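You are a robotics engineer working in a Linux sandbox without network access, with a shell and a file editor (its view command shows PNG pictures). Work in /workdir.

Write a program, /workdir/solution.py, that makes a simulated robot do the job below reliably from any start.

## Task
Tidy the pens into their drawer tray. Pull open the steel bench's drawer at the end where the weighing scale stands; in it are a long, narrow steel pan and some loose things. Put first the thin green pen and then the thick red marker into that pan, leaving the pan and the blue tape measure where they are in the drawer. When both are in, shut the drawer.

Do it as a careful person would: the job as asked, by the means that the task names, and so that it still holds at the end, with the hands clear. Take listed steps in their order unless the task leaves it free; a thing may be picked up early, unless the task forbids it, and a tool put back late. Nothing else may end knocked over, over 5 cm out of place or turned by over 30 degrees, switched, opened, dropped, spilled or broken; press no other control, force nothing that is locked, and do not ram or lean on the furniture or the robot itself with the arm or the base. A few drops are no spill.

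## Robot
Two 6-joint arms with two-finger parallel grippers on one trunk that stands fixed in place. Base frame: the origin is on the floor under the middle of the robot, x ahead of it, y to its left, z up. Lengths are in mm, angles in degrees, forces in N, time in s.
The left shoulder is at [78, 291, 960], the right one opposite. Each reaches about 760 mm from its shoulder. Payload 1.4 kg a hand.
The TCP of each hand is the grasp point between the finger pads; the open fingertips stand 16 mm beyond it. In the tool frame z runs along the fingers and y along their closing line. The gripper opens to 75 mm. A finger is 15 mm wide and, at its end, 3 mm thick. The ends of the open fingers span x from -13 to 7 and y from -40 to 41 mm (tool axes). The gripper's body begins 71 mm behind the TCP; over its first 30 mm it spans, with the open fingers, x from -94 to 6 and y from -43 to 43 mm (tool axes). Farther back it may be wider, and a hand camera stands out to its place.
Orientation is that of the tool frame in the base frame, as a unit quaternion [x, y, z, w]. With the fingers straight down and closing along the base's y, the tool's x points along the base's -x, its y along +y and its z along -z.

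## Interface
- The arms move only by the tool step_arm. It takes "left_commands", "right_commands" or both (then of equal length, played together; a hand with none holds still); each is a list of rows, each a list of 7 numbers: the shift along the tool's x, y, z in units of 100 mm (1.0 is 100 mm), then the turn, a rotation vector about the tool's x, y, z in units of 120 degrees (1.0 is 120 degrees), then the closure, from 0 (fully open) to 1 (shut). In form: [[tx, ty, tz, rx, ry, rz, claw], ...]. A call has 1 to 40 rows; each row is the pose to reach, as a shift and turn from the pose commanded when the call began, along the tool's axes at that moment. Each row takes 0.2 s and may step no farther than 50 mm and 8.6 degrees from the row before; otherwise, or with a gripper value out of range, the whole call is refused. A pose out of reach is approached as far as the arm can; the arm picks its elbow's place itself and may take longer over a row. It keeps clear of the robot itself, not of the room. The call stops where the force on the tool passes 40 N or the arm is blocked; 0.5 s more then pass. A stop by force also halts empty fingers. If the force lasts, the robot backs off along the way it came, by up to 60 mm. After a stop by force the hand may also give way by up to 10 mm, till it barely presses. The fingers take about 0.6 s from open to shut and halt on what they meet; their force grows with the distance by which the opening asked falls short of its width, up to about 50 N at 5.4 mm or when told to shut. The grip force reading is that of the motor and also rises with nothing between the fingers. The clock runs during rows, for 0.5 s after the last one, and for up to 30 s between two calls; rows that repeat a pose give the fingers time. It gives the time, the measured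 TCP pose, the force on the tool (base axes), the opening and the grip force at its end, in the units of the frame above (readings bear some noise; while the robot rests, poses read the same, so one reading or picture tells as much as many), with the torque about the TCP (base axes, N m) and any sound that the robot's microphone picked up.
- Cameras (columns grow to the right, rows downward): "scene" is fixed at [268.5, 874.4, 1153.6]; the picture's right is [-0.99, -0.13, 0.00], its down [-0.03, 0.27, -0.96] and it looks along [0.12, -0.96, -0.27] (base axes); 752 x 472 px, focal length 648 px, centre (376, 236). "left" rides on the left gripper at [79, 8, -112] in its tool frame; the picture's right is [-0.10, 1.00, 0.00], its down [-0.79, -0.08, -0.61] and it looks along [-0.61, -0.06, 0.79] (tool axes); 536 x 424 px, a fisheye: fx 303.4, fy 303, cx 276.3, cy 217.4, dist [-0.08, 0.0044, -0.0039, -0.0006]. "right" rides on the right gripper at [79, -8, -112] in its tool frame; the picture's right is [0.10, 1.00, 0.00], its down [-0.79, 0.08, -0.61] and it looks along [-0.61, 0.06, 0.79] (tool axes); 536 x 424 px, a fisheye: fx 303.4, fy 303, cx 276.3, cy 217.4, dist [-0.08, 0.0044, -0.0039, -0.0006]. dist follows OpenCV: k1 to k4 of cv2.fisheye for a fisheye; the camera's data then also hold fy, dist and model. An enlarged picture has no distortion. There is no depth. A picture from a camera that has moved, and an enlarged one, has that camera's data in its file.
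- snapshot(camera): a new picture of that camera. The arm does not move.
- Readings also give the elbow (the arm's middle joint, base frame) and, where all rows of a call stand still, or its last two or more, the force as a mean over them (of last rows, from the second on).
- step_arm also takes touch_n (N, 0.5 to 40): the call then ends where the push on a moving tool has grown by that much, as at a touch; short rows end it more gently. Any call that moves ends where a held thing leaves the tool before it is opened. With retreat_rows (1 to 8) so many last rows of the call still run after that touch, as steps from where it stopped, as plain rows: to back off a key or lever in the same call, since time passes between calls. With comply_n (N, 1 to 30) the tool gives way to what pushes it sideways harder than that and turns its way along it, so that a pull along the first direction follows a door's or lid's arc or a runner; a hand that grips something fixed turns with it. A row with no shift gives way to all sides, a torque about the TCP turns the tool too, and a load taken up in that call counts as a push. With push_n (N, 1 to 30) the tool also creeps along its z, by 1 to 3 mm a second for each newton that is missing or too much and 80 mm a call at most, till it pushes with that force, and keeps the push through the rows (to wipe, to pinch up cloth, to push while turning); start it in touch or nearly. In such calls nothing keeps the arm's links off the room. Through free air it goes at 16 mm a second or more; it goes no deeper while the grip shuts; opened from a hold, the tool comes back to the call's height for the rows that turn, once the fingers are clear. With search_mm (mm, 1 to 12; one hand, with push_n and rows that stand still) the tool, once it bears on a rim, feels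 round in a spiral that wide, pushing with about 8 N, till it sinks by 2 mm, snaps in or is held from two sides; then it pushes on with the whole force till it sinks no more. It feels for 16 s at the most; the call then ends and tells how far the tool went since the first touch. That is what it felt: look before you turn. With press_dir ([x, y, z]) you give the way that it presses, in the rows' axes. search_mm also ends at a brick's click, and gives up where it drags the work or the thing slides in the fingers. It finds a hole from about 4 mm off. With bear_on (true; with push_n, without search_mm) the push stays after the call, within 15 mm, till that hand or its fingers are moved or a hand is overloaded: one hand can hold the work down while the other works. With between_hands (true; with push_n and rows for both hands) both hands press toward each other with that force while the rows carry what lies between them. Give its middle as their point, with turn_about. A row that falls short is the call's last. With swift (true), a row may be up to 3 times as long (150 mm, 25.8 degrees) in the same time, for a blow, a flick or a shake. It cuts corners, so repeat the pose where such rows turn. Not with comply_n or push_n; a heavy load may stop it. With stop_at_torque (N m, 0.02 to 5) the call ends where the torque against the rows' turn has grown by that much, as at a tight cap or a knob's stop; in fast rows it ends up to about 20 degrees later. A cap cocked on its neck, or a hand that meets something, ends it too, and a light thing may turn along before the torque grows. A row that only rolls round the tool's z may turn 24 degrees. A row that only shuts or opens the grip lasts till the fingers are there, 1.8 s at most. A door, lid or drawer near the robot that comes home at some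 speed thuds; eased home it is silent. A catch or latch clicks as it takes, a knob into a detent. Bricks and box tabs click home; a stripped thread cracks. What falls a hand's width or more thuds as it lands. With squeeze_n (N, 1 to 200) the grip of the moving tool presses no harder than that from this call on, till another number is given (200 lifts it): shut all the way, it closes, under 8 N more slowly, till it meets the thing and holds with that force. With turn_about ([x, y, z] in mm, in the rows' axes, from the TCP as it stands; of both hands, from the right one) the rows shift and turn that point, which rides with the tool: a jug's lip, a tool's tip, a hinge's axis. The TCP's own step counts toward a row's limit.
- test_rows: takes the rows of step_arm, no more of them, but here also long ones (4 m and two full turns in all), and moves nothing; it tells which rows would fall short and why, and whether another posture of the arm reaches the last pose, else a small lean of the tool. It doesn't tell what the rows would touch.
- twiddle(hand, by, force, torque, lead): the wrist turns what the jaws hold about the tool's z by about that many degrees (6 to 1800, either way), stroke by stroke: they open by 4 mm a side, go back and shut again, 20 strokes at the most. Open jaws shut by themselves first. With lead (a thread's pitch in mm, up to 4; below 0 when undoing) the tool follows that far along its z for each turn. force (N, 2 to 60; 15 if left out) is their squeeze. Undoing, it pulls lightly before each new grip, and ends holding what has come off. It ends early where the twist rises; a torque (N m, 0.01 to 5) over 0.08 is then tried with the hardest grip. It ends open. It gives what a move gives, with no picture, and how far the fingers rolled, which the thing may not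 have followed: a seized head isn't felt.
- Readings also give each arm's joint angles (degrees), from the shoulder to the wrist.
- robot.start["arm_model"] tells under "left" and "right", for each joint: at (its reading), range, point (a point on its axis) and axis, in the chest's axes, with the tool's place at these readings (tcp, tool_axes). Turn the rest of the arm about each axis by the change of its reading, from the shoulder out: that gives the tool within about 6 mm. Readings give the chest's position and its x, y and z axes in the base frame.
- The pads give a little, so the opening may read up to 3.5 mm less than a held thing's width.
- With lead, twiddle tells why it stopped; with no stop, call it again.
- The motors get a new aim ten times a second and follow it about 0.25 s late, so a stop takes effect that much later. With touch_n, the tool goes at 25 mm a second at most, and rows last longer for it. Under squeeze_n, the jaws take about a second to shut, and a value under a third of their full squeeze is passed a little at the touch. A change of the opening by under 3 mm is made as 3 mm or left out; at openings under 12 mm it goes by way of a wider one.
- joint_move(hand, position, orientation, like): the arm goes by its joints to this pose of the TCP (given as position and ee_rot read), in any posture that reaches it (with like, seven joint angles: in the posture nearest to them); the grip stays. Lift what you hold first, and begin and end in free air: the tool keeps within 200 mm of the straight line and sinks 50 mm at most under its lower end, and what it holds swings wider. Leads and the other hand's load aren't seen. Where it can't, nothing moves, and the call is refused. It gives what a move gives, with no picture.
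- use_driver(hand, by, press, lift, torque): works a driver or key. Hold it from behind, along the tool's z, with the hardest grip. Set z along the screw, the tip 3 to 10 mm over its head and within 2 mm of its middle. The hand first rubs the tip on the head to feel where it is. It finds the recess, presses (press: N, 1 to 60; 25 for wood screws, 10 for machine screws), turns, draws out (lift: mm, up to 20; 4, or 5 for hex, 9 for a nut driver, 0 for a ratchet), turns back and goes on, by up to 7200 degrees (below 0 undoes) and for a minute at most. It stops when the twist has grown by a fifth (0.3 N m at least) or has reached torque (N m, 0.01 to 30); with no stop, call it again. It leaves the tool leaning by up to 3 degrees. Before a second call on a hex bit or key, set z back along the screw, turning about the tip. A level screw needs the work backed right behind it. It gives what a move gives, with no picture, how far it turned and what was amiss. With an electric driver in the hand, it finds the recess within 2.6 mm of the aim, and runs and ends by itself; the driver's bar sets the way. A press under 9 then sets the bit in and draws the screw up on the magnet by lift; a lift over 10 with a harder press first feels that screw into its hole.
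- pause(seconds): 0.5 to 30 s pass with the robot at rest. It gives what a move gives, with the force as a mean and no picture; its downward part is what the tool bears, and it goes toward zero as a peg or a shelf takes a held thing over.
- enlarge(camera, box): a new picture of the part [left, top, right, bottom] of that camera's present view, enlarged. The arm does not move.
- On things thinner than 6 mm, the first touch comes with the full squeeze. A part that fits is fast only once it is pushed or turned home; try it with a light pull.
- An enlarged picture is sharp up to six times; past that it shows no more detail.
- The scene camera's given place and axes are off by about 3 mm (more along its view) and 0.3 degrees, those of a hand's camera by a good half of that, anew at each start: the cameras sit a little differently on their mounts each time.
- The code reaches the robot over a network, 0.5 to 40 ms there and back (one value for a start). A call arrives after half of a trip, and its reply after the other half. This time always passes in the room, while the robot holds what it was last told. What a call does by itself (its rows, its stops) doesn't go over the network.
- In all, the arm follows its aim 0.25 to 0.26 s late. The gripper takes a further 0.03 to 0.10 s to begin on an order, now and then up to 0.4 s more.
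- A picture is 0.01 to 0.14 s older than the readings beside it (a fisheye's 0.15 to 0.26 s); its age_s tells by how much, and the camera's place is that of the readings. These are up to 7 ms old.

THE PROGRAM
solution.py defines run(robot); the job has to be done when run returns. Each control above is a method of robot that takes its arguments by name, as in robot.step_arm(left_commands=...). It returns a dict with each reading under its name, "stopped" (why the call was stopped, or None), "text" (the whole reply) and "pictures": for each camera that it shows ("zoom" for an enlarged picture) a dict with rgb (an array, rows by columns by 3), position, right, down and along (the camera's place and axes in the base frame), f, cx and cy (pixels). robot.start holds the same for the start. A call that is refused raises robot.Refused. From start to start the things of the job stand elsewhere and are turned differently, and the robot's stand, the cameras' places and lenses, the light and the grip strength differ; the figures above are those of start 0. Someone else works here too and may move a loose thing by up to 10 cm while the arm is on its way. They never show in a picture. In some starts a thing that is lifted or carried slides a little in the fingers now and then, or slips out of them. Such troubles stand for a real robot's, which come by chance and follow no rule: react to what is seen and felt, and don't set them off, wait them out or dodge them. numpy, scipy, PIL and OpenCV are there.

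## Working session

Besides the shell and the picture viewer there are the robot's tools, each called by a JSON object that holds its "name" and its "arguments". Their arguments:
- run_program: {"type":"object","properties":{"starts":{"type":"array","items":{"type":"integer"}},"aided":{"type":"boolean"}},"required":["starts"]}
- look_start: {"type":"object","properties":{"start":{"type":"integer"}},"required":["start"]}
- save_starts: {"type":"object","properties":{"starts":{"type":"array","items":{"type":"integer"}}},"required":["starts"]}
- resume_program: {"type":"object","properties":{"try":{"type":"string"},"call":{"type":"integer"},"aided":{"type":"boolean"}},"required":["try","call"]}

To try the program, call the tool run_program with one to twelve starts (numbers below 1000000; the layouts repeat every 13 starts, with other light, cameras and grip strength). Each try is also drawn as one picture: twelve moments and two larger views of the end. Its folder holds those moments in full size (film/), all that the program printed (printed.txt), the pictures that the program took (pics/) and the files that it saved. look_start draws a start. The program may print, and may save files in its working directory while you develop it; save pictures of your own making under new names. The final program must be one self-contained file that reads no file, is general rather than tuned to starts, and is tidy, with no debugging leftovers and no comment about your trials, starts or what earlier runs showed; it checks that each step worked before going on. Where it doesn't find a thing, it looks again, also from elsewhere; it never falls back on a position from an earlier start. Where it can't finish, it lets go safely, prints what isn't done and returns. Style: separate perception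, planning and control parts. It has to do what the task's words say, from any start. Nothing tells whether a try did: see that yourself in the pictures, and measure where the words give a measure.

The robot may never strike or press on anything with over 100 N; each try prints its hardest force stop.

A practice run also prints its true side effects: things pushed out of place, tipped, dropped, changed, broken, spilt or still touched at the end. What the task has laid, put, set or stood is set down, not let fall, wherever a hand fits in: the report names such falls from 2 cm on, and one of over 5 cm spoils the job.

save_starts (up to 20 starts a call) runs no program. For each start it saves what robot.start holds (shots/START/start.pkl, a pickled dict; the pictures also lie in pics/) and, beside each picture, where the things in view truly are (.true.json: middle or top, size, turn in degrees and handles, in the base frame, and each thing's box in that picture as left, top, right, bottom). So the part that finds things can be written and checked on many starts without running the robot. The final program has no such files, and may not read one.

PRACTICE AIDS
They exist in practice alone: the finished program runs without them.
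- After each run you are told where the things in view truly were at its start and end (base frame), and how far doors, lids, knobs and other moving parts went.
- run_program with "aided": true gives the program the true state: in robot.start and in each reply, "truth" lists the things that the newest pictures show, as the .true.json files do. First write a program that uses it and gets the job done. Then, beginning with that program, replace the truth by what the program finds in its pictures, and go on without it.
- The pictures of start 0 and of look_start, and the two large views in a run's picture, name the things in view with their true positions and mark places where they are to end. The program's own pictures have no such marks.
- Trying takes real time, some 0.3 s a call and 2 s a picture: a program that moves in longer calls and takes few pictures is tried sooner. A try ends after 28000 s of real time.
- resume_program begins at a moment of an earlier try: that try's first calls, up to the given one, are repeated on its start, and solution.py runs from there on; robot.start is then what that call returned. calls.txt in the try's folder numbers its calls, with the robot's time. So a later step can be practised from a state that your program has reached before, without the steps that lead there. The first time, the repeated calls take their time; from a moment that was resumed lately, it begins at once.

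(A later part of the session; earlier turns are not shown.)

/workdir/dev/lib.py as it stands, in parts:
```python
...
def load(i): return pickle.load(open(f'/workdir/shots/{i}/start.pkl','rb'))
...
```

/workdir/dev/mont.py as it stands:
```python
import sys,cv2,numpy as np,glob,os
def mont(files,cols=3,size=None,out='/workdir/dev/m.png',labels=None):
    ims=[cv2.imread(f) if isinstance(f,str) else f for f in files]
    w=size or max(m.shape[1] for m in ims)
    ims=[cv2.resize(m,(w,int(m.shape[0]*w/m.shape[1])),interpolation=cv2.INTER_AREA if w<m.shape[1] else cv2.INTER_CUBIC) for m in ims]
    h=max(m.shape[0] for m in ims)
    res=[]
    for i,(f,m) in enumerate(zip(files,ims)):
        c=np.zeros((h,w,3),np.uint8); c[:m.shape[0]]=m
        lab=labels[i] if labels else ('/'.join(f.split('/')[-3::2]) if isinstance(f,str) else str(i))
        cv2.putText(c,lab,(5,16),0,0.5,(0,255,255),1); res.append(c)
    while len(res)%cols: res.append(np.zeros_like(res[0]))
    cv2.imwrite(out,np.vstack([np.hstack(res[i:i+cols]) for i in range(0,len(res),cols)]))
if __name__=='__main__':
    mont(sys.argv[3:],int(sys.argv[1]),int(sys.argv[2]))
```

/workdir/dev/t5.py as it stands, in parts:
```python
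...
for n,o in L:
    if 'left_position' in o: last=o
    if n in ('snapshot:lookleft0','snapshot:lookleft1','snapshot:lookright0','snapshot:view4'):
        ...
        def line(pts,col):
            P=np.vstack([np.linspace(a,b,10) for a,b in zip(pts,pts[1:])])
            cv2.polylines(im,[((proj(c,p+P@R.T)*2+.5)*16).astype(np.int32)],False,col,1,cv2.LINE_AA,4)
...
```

View /workdir/dev/m.png

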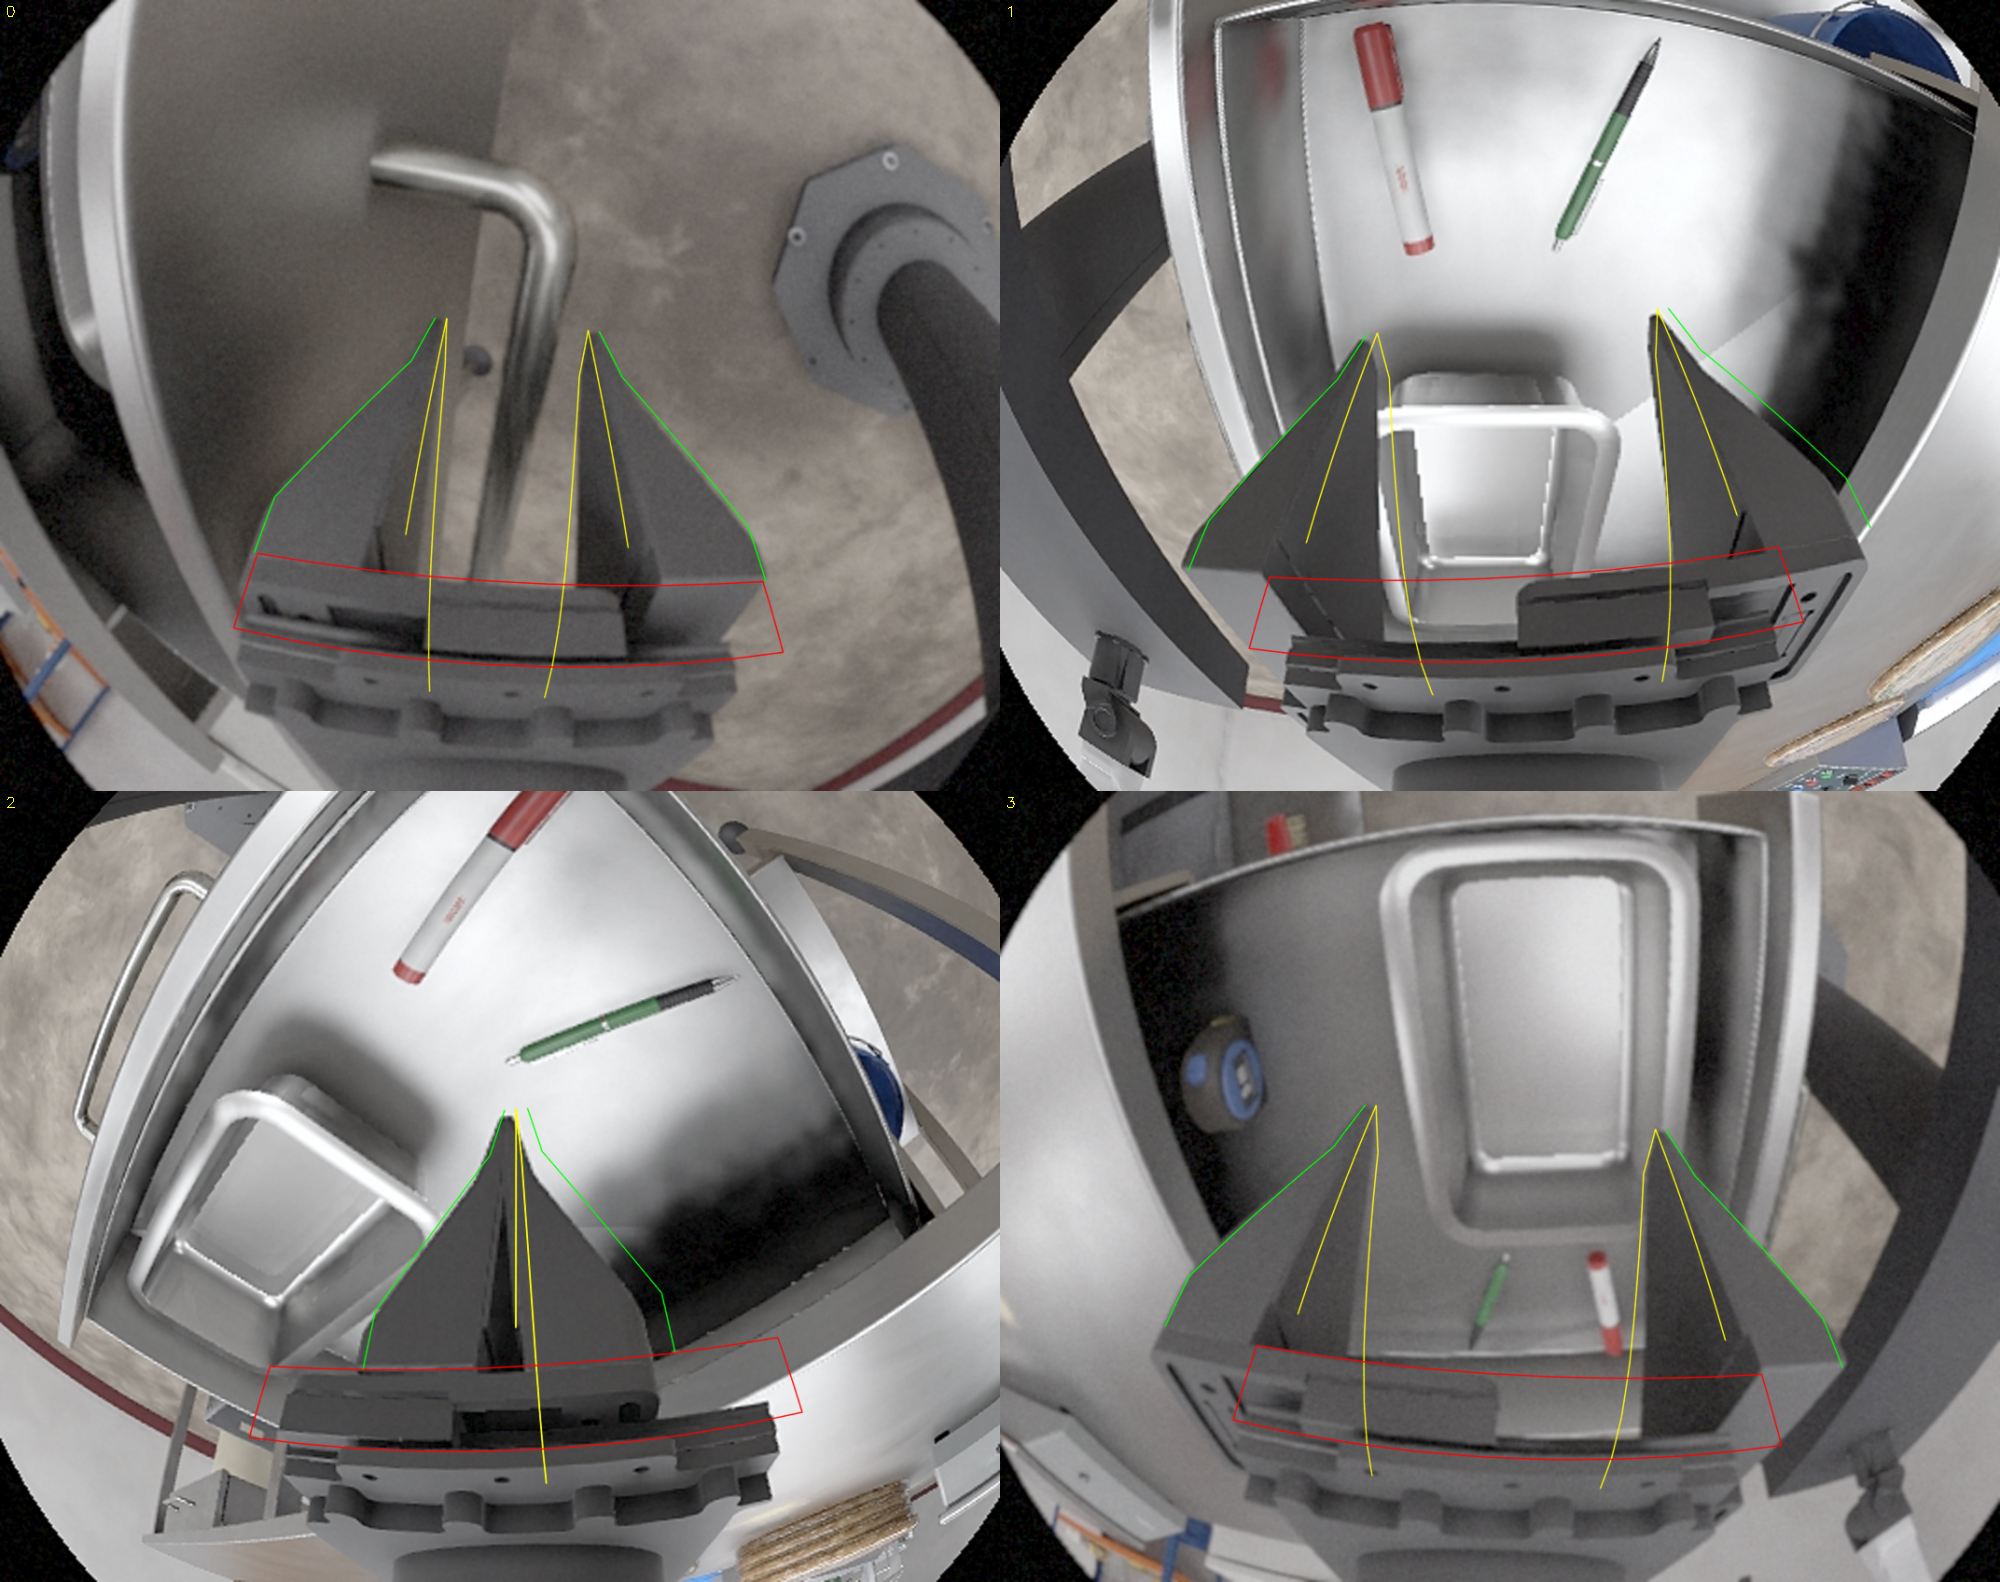

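```bash
mkdir -p /workdir/src; cd /workdir; cat > src/a_head.py <<'EOF'
"""Open the bench drawer, lay the green pen and then the red marker in its pan, shut the drawer.

Lengths are in mm and angles in degrees. The bench frame has its origin on the room's floor
under the middle of the shut drawer's handle, x into the bench, y to the left and z up.
"""
from dataclasses import dataclass, field, replace

import cv2
import numpy as np
from scipy import ndimage
from scipy.spatial.transform import Rotation as Rot

AHEAD, LEFT, UP = np.eye(3)


# ======================================================================================
# Geometry
# ======================================================================================

def unit(v):
    v = np.asarray(v, float)
    return v / np.maximum(np.linalg.norm(v, axis=-1, keepdims=True), 1e-9)


def turn(axis, degrees):
    """Rotation matrices about one axis, for one angle or an array of angles."""
    return Rot.from_rotvec(np.multiply.outer(np.radians(degrees), unit(axis))).as_matrix()


def spin(vector):
    """Rotation matrix of a rotation vector in degrees."""
    return Rot.from_rotvec(vector, degrees=True).as_matrix()


def rotation_vector(matrix):
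    return Rot.from_matrix(matrix).as_rotvec(degrees=True)


def frame(z, y):
    """Tool axes (as columns) with the fingers along z, closing as nearly along y as possible."""
    z = unit(z)
    y = unit(y - z * (np.asarray(y) @ z))
    return np.column_stack([np.cross(y, z), y, z])


def heading(degrees):
    """Level unit vectors at these angles from the x axis."""
    angle = np.radians(degrees)
    return np.stack([np.cos(angle), np.sin(angle), np.zeros_like(angle)], axis=-1)


def wrap(degrees, period=360.0):
    return (degrees + period / 2) % period - period / 2


def grid(*values):
    """All combinations of the given values, one to a row."""
    return np.stack(np.meshgrid(*values, indexing="ij"), axis=-1).reshape(-1, len(values)).astype(float)


@dataclass
class Pose:
    """A place and the axes there, as the columns of a matrix."""
    at: np.ndarray
    axes: np.ndarray

    def place(self, points):
        return self.at + np.asarray(points, float) @ self.axes.T

    def local(self, points):
        return (np.asarray(points, float) - self.at) @ self.axes

    def times(self, other):
        return Pose(self.place(other.at), self.axes @ other.axes)

    def inverse(self):
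        return Pose(-self.at @ self.axes, self.axes.T)

    def shifted(self, shift):
        return Pose(self.at + shift, self.axes)

    def nudged(self, change):
        """This pose after a shift (three numbers) and a turn about its own place (three more)."""
        return Pose(self.at + change[:3], spin(change[3:6]) @ self.axes)

    def change_to(self, other):
        return np.r_[other.at - self.at, rotation_vector(other.axes @ self.axes.T)]


EOF
cat > src/b_model.py <<'EOF'
# ======================================================================================
# Shapes of the furniture, the things and the hand
# ======================================================================================

HANDLE_HEIGHT, HANDLE_HALF, HANDLE_RADIUS = 790.0, 90.0, 6.0
PANEL_FRONT, PANEL_BACK, PANEL_HALF, PANEL_BOTTOM, PANEL_TOP = 42.0, 58.0, 265.0, 720.0, 860.0
WALL_FRONT, WALL_HALF, WALL_TOP, WALL_BACK, FLOOR = 60.0, 247.0, 838.0, 540.0, 735.0
BENCH_FRONT, BENCH_UNDERSIDE, BENCH_TOP = 22.0, 865.0, 900.0

FINGERTIP = 16.0
FULL_GAP = 75.0
FINGER_OUTLINE = np.array([  # x, z and thickness round a finger plate, in tool axes
    [7, 16, 3], [-8, 16, 3], [-28, -3, 6], [-48, -21, 13], [-62, -31, 17], [-78, -38, 21],
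    [-94, -42, 24], [-94, -63, 24], [-44, -63, 24], [6, -63, 24], [6, -50, 24], [6, -27, 15],
    [7, -5, 6]], float)


def solid_boxes(opening):
    """The drawer's sheets and the bench top, as lower and upper corners in the bench frame."""
    drawer = np.array([
        [[PANEL_FRONT, -PANEL_HALF, PANEL_BOTTOM], [PANEL_BACK, PANEL_HALF, PANEL_TOP]],
        [[PANEL_BACK, -WALL_HALF, FLOOR - 2], [WALL_FRONT, WALL_HALF, WALL_TOP]],
        [[PANEL_BACK, WALL_HALF, FLOOR - 2], [WALL_BACK, WALL_HALF + 1.5, WALL_TOP]],
        [[PANEL_BACK, -WALL_HALF - 1.5, FLOOR - 2], [WALL_BACK, -WALL_HALF, WALL_TOP]],
        [[PANEL_BACK, -WALL_HALF, FLOOR - 2], [WALL_BACK, WALL_HALF, FLOOR]]]) - opening * AHEAD
    bench = [[[BENCH_FRONT, -1500, BENCH_UNDERSIDE], [700, 600, BENCH_TOP]]]
    return np.vstack([drawer, bench])


def furniture_lines(opening, eye):
    """Straight edges of the drawer and bench: both ends, and whether each slides with the drawer."""
    lines = [([x, -PANEL_HALF, z], [x, PANEL_HALF, z]) for x, z in (
        (PANEL_FRONT, PANEL_TOP), (PANEL_BACK, PANEL_TOP), (PANEL_FRONT, PANEL_BOTTOM))]
    lines += [([WALL_FRONT, -WALL_HALF, z], [WALL_FRONT, WALL_HALF, z]) for z in (WALL_TOP, FLOOR)]
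    rods = [([0, 8 - HANDLE_HALF, HANDLE_HEIGHT], [0, HANDLE_HALF - 8, HANDLE_HEIGHT])]
    for side in (1, -1):
        end, wall, leg = side * PANEL_HALF, side * WALL_HALF, side * HANDLE_HALF
        lines += [([PANEL_FRONT, end, PANEL_BOTTOM], [PANEL_FRONT, end, PANEL_TOP]),
                  ([PANEL_FRONT, end, PANEL_TOP], [PANEL_BACK, end, PANEL_TOP]),
                  ([WALL_FRONT, wall, WALL_TOP], [WALL_FRONT + opening, wall, WALL_TOP]),
                  ([WALL_FRONT, wall, FLOOR], [WALL_FRONT + opening, wall, FLOOR])]
        rods.append(([8, leg, HANDLE_HEIGHT], [PANEL_FRONT - 2, leg, HANDLE_HEIGHT]))
    for start, end in np.array(rods):
        aside = HANDLE_RADIUS * unit(np.cross(end - start, start - opening * AHEAD - eye))
        lines += [(start + aside, end + aside), (start - aside, end - aside)]
    sliding = np.array(lines, float) - opening * AHEAD
    fixed = np.array([([BENCH_FRONT, -450, z], [BENCH_FRONT, 450, z]) for z in (BENCH_TOP, BENCH_UNDERSIDE)])
    return np.vstack([sliding, fixed]), np.arange(len(sliding) + 2) < len(sliding)


def finger_points(gap, side):
    x, z, thickness = FINGER_OUTLINE.T
    inner = np.column_stack([x, np.full_like(x, side * gap / 2), z])
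    return np.vstack([inner, inner + np.outer(side * thickness, LEFT)])


EOF
cat > src/c_view.py <<'EOF'
# ======================================================================================
# Perception: pictures, and where the hand truly is
# ======================================================================================

class View:
    """A hand camera's picture. `tool` is the hand's pose in the bench frame when it was taken."""

    def __init__(self, picture, read_pose, gap, tool):
        self.lens = picture
        self.rgb = np.asarray(picture["rgb"])
        camera = Pose(np.array(picture["position"]), Rot.from_matrix(
            np.column_stack([picture["right"], picture["down"], picture["along"]])).as_matrix())
        self.mount = read_pose.inverse().times(camera)
        self.gap = gap
        self.tool = tool
        self.tone = cv2.GaussianBlur(60 * np.log(self.rgb.astype(np.float32) + 25), (0, 0), 0.7)
        self.free = self._free_pixels()

    @property
    def eye(self):
        return self.tool.place(self.mount.at)

    def _distort(self, angle):
        k = self.lens["dist"]
        square = angle * angle
        return angle * (1 + square * (k[0] + square * (k[1] + square * (k[2] + square * k[3]))))

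    def project_from_tool(self, points):
        x, y, z = np.moveaxis(self.mount.local(points), -1, 0)
        radius = np.hypot(x, y) + 1e-9
        scale = self._distort(np.minimum(np.arctan2(radius, z), 1.4)) / radius
        return np.stack([self.lens["cx"] + self.lens["f"] * scale * x,
                         self.lens["cy"] + self.lens["fy"] * scale * y], axis=-1)

    def project(self, points, tool=None):
        return self.project_from_tool((tool or self.tool).local(points))

    def rays_in_tool(self, pixels):
        x = (pixels[..., 0] - self.lens["cx"]) / self.lens["f"]
        y = (pixels[..., 1] - self.lens["cy"]) / self.lens["fy"]
        radius = np.hypot(x, y) + 1e-9
        angles = np.linspace(0, 1.4, 300)
        angle = np.interp(radius, self._distort(angles), angles)
        sine = np.sin(angle) / radius
        return np.stack([x * sine, y * sine, np.cos(angle)], axis=-1) @ self.mount.axes.T

    def on_level(self, pixels, height):
        """Where the pixels' rays meet a level plane."""
        rays = self.rays_in_tool(pixels) @ self.tool.axes.T
        return self.eye + rays * ((height - self.eye[2]) / np.minimum(rays[..., 2], -1e-3))[..., None]

    def _free_pixels(self):
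        """Pixels inside the lens circle that the hand itself does not cover."""
        height, width = self.rgb.shape[:2]
        free = np.zeros((height, width), np.uint8)
        cv2.circle(free, (round(self.lens["cx"]), round(self.lens["cy"])), round(0.93 * self.lens["f"]), 1, -1)
        body = grid([6, -40], np.linspace(-43, 43, 5), [-63, -110])
        for part in (finger_points(self.gap, 1), finger_points(self.gap, -1), body):
            outline = cv2.convexHull(np.round(self.project_from_tool(part)).astype(np.int32))
            cv2.fillConvexPoly(free, outline, 0)
        return cv2.erode(free, np.ones((7, 7), np.uint8), borderValue=0).astype(np.float32)

    @staticmethod
    def sample(image, pixels):
        flat = pixels.reshape(-1, pixels.shape[-2], 2).astype(np.float32)
        values = cv2.remap(image, flat, None, cv2.INTER_LINEAR, borderValue=0)
        return values.reshape(pixels.shape[:-1] + image.shape[2:])

    def shows(self, pixels):
        return self.sample(self.free, pixels[None])[0] > 0.99

    def edge_profiles(self, middles, tangents, halves, reach):
        """Evidence for an edge along each short piece, at every pixel of sideways offset."""
        normals = tangents @ [[0, 1], [-1, 0]]
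        along = np.linspace(-1, 1, 7)[None, :, None, None] * (halves[:, None] * tangents)[:, None, None]
        across = np.arange(-reach - 4, reach + 5)[None, None, :, None] * normals[:, None, None]
        pixels = middles[:, None, None] + along + across
        slopes = ndimage.gaussian_filter1d(self.sample(self.tone, pixels), 0.8, axis=2, order=1)
        sharp = np.linalg.norm(slopes.mean(axis=1), axis=-1) - 0.35 * np.linalg.norm(slopes.std(axis=1), axis=-1)
        peaks = np.maximum(sharp - 0.7 * ndimage.uniform_filter1d(np.maximum(sharp, 0), 7, axis=1), 0)
        evidence = peaks ** 2 / (peaks ** 2 + 0.25 ** 2) * (0.6 + 0.4 * peaks / (peaks + 1.5))
        evidence *= sharp >= ndimage.maximum_filter1d(sharp, 3, axis=1)
        seen = ndimage.minimum_filter1d(self.sample(self.free, pixels).min(axis=1), 3, axis=1) > 0.99
        return (evidence * seen)[:, 4:-4], seen[:, 4:-4], normals


def hidden(eye, points, boxes):
    """Which points lie behind one of the boxes as seen from the eye."""
    rays = points - eye
    rays = np.where(np.abs(rays) < 1e-6, 1e-6, rays)
    crossings = (boxes[None] - eye) / rays[:, None, None]
    enter, leave = crossings.min(axis=2).max(axis=2), crossings.max(axis=2).min(axis=2)
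    last = 1 - 4 / np.linalg.norm(rays, axis=1)[:, None]
    return ((np.maximum(enter, 0) < np.minimum(leave, last))).any(axis=1)


def soften(evidence, seen, width):
    """Widens each edge to a hump, scored against what a chance match would give."""
    humps = np.zeros_like(evidence)
    for shift in range(-int(2.5 * width), int(2.5 * width) + 1):
        rolled = ndimage.shift(evidence, (0, shift), order=0)
        humps = np.maximum(humps, rolled * np.exp(-0.5 * (shift / width) ** 2))
    chance = ((humps * seen).sum(axis=1) + 3) / (seen.sum(axis=1) + 15)
    return np.where(seen, humps - chance[:, None], 0.0)


class EdgeMatch:
    """Short pieces of a model's edges, scored as a linear function of the model's parameters."""

    def __init__(self, view, ends, project, size, reach):
        pixels = project(np.zeros(size), ends)
        spans = pixels[:, 1] - pixels[:, 0]
        halves = np.linalg.norm(spans, axis=1) / 2
        middles = ends.mean(axis=1)
        origin = project(np.zeros(size), middles)
        self.evidence, self.seen, normals = view.edge_profiles(origin, unit(spans), halves, reach)
        self.slopes = np.column_stack([
            np.sum((project(step, middles) - origin) * normals, axis=1) * 10 for step in np.eye(size) / 10])
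        self.weights = np.minimum(halves / 8, 1.0)
        self.reach = reach
        self.tables = {}

    def _lookup(self, table, changes):
        offsets = np.clip(changes @ self.slopes.T + self.reach, 0, 2 * self.reach - 1e-3)
        low = offsets.astype(int)
        rows = np.arange(len(table))
        return table[rows, low] + (table[rows, low + 1] - table[rows, low]) * (offsets - low)

    def scores(self, changes, width):
        if width not in self.tables:
            self.tables[width] = soften(self.evidence, self.seen, width)
        return self._lookup(self.tables[width], changes) @ self.weights

    def hits(self, change):
        """How well each piece lies on an edge, from 0 to 1, and whether it is in the picture."""
        near = ndimage.maximum_filter1d(self.evidence, 3, axis=1)
        return self._lookup(near, change[None])[0], self._lookup(self.seen.astype(float), change[None])[0] > 0.5


def climb(score, starts, spreads, rng, samples=60, rounds=3):
    """Improves every start by random search; `spreads` pairs step sizes with edge widths."""
    best = starts
    for steps, width in spreads:
        for _ in range(rounds):
            trials = best[:, None] + rng.normal(size=(len(best), samples, len(steps))) @ steps.T
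            trials[:, 0] = best
            values = score(trials.reshape(-1, best.shape[1]), width).reshape(len(best), samples)
            elite = np.take_along_axis(trials, np.argsort(-values, axis=1)[:, :samples // 10, None], axis=1)
            best = elite.mean(axis=1)
    return best, score(best, spreads[-1][1])


def pieces(lines, eye, angle=0.06):
    """Cuts lines into pieces that look about equally long; also gives each piece's line."""
    ends, owners = [], []
    for index, (start, end) in enumerate(lines):
        fine = np.linspace(start, end, 60)
        arc = np.r_[0, np.cumsum(np.linalg.norm(np.diff(unit(fine - eye), axis=0), axis=1))]
        if arc[-1] > 0.015:
            cuts = np.interp(np.linspace(0, arc[-1], int(arc[-1] / angle) + 2), arc, np.linspace(0, 1, 60))
            points = start + np.outer(cuts, end - start)
            ends += list(zip(points, points[1:]))
            owners += [index] * (len(points) - 1)
    return np.array(ends), np.array(owners)


def furniture_match(view, tool, opening, reach, covers=()):
    """The furniture's edges for this hand pose; parameters are its shift, its turn and the opening."""
    eye = tool.place(view.mount.at)
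    lines, sliding = furniture_lines(opening, eye)
    ends, owners = pieces(lines, eye)
    middles = ends.mean(axis=1)
    keep = ~hidden(eye, middles, solid_boxes(opening))
    keep &= np.abs(view.project(middles, tool) - np.array(view.free.shape[::-1]) / 2).max(axis=1) < 300
    for cover in covers:
        keep &= ~cover.hides(eye, middles)
    ends, slides = ends[keep], sliding[owners[keep]]

    def project(change, points):
        moved = points - change[6] * np.outer(slides, AHEAD).reshape(len(points), *[1] * (points.ndim - 2), 3)
        return view.project(moved, tool.nudged(change))

    match = EdgeMatch(view, ends, project, 7, reach)
    match.owners, match.ends = owners[keep], ends
    return match


@dataclass
class Registration:
    tool: Pose
    opening: float
    information: np.ndarray
    score: float
    share: float


PRIOR_WEIGHT = 0.5


def register(view, opening, covariance, covers=(), seed=0):
    """Finds the hand's true pose and the drawer's opening from the furniture's edges."""
    rng = np.random.default_rng(seed)
    precision = np.linalg.inv(covariance)

    def searcher(change, reach):
        match = furniture_match(view, view.tool.nudged(change), opening + change[6], reach, covers)
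        stiffness = match.slopes.T @ match.slopes / len(match.slopes)

        def score(steps, width):
            total = steps + change
            return match.scores(steps, width) - PRIOR_WEIGHT * 0.5 * np.sum(total @ precision * total, axis=1)

        def spread(pixels):
            return np.linalg.cholesky(np.linalg.inv(4 * precision + 7 * stiffness / pixels ** 2))

        return match, score, spread

    _, score, spread = searcher(np.zeros(7), 70)
    starts = 1.3 * rng.normal(size=(12000, 7)) @ np.linalg.cholesky(covariance).T
    starts = starts[np.argsort(-score(starts, 4.0))[:80]]
    starts, values = climb(score, starts, [(spread(6), 4.0), (spread(4), 2.5), (spread(2), 1.5)], rng)
    results = []
    for change in distinct(starts, values, spread(4), 5):
        for widths in ((2.5, 1.5), (1.5, 1.0)):
            match, score, spread = searcher(change, 20)
            steps, values = climb(score, np.zeros((4, 7)), [(spread(1.2 * w), w) for w in widths], rng, 100, 4)
            step = steps[np.argmax(values)]
            tool = view.tool.nudged(change).nudged(step)
            change = np.r_[view.tool.change_to(tool), change[6] + step[6]]
        hits, seen = match.hits(step)
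        weights = match.weights * hits
        per_line = np.bincount(match.owners, weights)[match.owners]
        information = (match.slopes.T * weights / (1 + per_line / 3)) @ match.slopes
        share = weights.sum() / max((match.weights * seen).sum(), 1.0)
        results.append(Registration(tool, opening + change[6], information, values.max(), share))
    return max(results, key=lambda result: result.score)


def distinct(candidates, values, scale, count):
    """The best candidates that differ from each other by more than the given scale."""
    chosen = []
    whitened = candidates @ np.linalg.inv(scale).T
    for index in np.argsort(-values):
        if len(chosen) < count and all(np.linalg.norm(whitened[index] - whitened[i]) > 2.5 for i in chosen):
            chosen.append(index)
    return candidates[chosen]


EOF
cat > dev/common.py <<'EOF'
import sys,glob,pickle,time,os
os.environ['OMP_NUM_THREADS']='1'; os.environ['OPENBLAS_NUM_THREADS']='1'
sys.path.insert(0,'/workdir/dev')
from mont import mont
for f in sorted(glob.glob('/workdir/src/*.py')): exec(compile(open(f).read(),f,'exec'))
np.set_printoptions(precision=1, suppress=True, linewidth=220)
def shots(run,pat=''):
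    L=pickle.load(open(f'/workdir/runs/{run}/log.pkl','rb')); last=None; T={}
    for n,o in L:
        for t in o.get('truth') or []:
            T[t['name']]=dict(t)
            if t['name']=='tool drawer': now=t['now']
        for t in o.get('truth') or []: T[t['name']]['at_now']=now
    d=T['tool drawer']; H=np.array([d['handles'][0][0]+d['now'],d['handles'][0][1],0])
    for n,o in L:
        if 'left_position' in o: last=o
        if n.startswith('snapshot') and pat in n:
            h=list(o['pictures'])[0]
            if h=='scene': continue
            rp=Pose(np.array(last[h+'_position']),Rot.from_quat(last[h+'_ee_rot']).as_matrix())
            v=View(o['pictures'][h],rp,last[h+'_finger_gap'],rp.shifted(-H))
            v.name=run+':'+n[9:]; v.side=h; v.read=rp; v.H=H; v.q=np.array(last[h+'_joint angles'])[[0,1,3,4,5,6]]; v.start=L[0][1]
            v.opening=[t for t in o['truth'] if t['name']=='tool drawer'][0]['now']
            v.truth={k:(np.array(t['centre'])-H+(t['at_now']-v.opening)*AHEAD,t['yaw']) for k,t in T.items() if 'yaw' in t}
            yield v
def overlay(v,tool,opening,scale=1,gamma=.7):
    im=cv2.resize((255*(v.rgb[:,:,::-1]/255.)**gamma).astype(np.uint8),None,fx=scale,fy=scale,interpolation=cv2.INTER_CUBIC)
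    m=furniture_match(v,tool,opening,8); hits,seen=m.hits(np.zeros(7))
    for e,h,s in zip(m.ends,hits,seen):
        if s:
            uv=(v.project(np.linspace(e[0],e[1],5)[1:-1],tool)+.5)*scale-.5
            cv2.polylines(im,[(uv*16).astype(np.int32)],False,(0,255,0) if h>.3 else (0,0,255),1,cv2.LINE_AA,4)
    return im
RUNS=[os.path.basename(r) for r in sorted(glob.glob('/workdir/runs/00[57]*')) if not r.endswith(('start6','start13'))]
EOF
cat > dev/t6.py <<'EOF'
exec(open('/workdir/dev/common.py').read())
ims=[];lab=[]
C=np.diag(np.array([6,6,6,2.5,2.5,2.5,1.])**2)
for v in shots(sys.argv[1]):
    t=time.time(); r=register(v,v.opening,C)
    print(v.name,v.tool.change_to(r.tool),round(r.opening-v.opening,1),'score %.1f share %.2f t %.1f'%(r.score,r.share,time.time()-t))
    ims.append(overlay(v,r.tool,r.opening)); lab.append(v.name)
mont(ims,4,size=536,labels=lab)
EOF
python3 dev/t6.py 005_start2
```

```text
005_start2:view0 [-0.6 -3.1 -8.2 -2.9  4.1 -0.6] 0.0 score 20.1 share 0.72 t 0.2
005_start2:view1 [  2.4  -3.3 -11.3  -3.    5.   -0.5] 0.4 score 25.3 share 0.79 t 0.2
005_start2:view2 [  6.3  -5.9 -15.8  -1.9   5.4   0.1] -1.0 score 26.7 share 0.75 t 0.2
005_start2:view3 [ -1.9  -4.9 -20.3  -2.    1.5  -0.3] -0.7 score 27.6 share 0.80 t 0.3
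005_start2:view4 [ 3.4  1.6 -7.  -2.2  4.6  0.4] -0.4 score 27.6 share 0.72 t 0.3
005_start2:view5 [ 10.9 -12.5  -6.3  -3.2   3.2   0.6] 0.3 score 31.6 share 0.85 t 0.3
005_start2:lookleft0 [5.3 1.1 2.  0.6 4.3 3.2] 0.5 score 30.0 share 0.79 t 0.3
005_start2:lookleft1 [-3.6  0.1 15.6  1.6 -1.   2.2] -0.1 score 52.4 share 0.78 t 0.4
005_start2:lookleft2 [-0.9  7.1  4.5 -0.3  0.5  2.5] 1.2 score 62.1 share 0.79 t 0.4
005_start2:lookleft3 [ 4.7  4.1 -1.4  1.7  3.1  2. ] 0.2 score 36.2 share 0.78 t 0.3
005_start2:lookright0 [ 4.7  0.5  1.7 -0.8  6.5 -0.3] 0.2 score 34.5 share 0.77 t 0.3
005_start2:lookright1 [ -2.7 -12.3  -2.9  -0.9   5.   -0.1] -0.3 score 48.8 share 0.75 t 0.3
005_start2:lookright2 [-1.5 -4.7 11.4 -1.1  4.  -0.2] 0.2 score 67.6 share 0.80 t 0.4
005_start2:lookright3 [ 6.2 -1.   2.8 -2.   6.   0.4] 0.4 score 36.7 share 0.85 t 0.3
```

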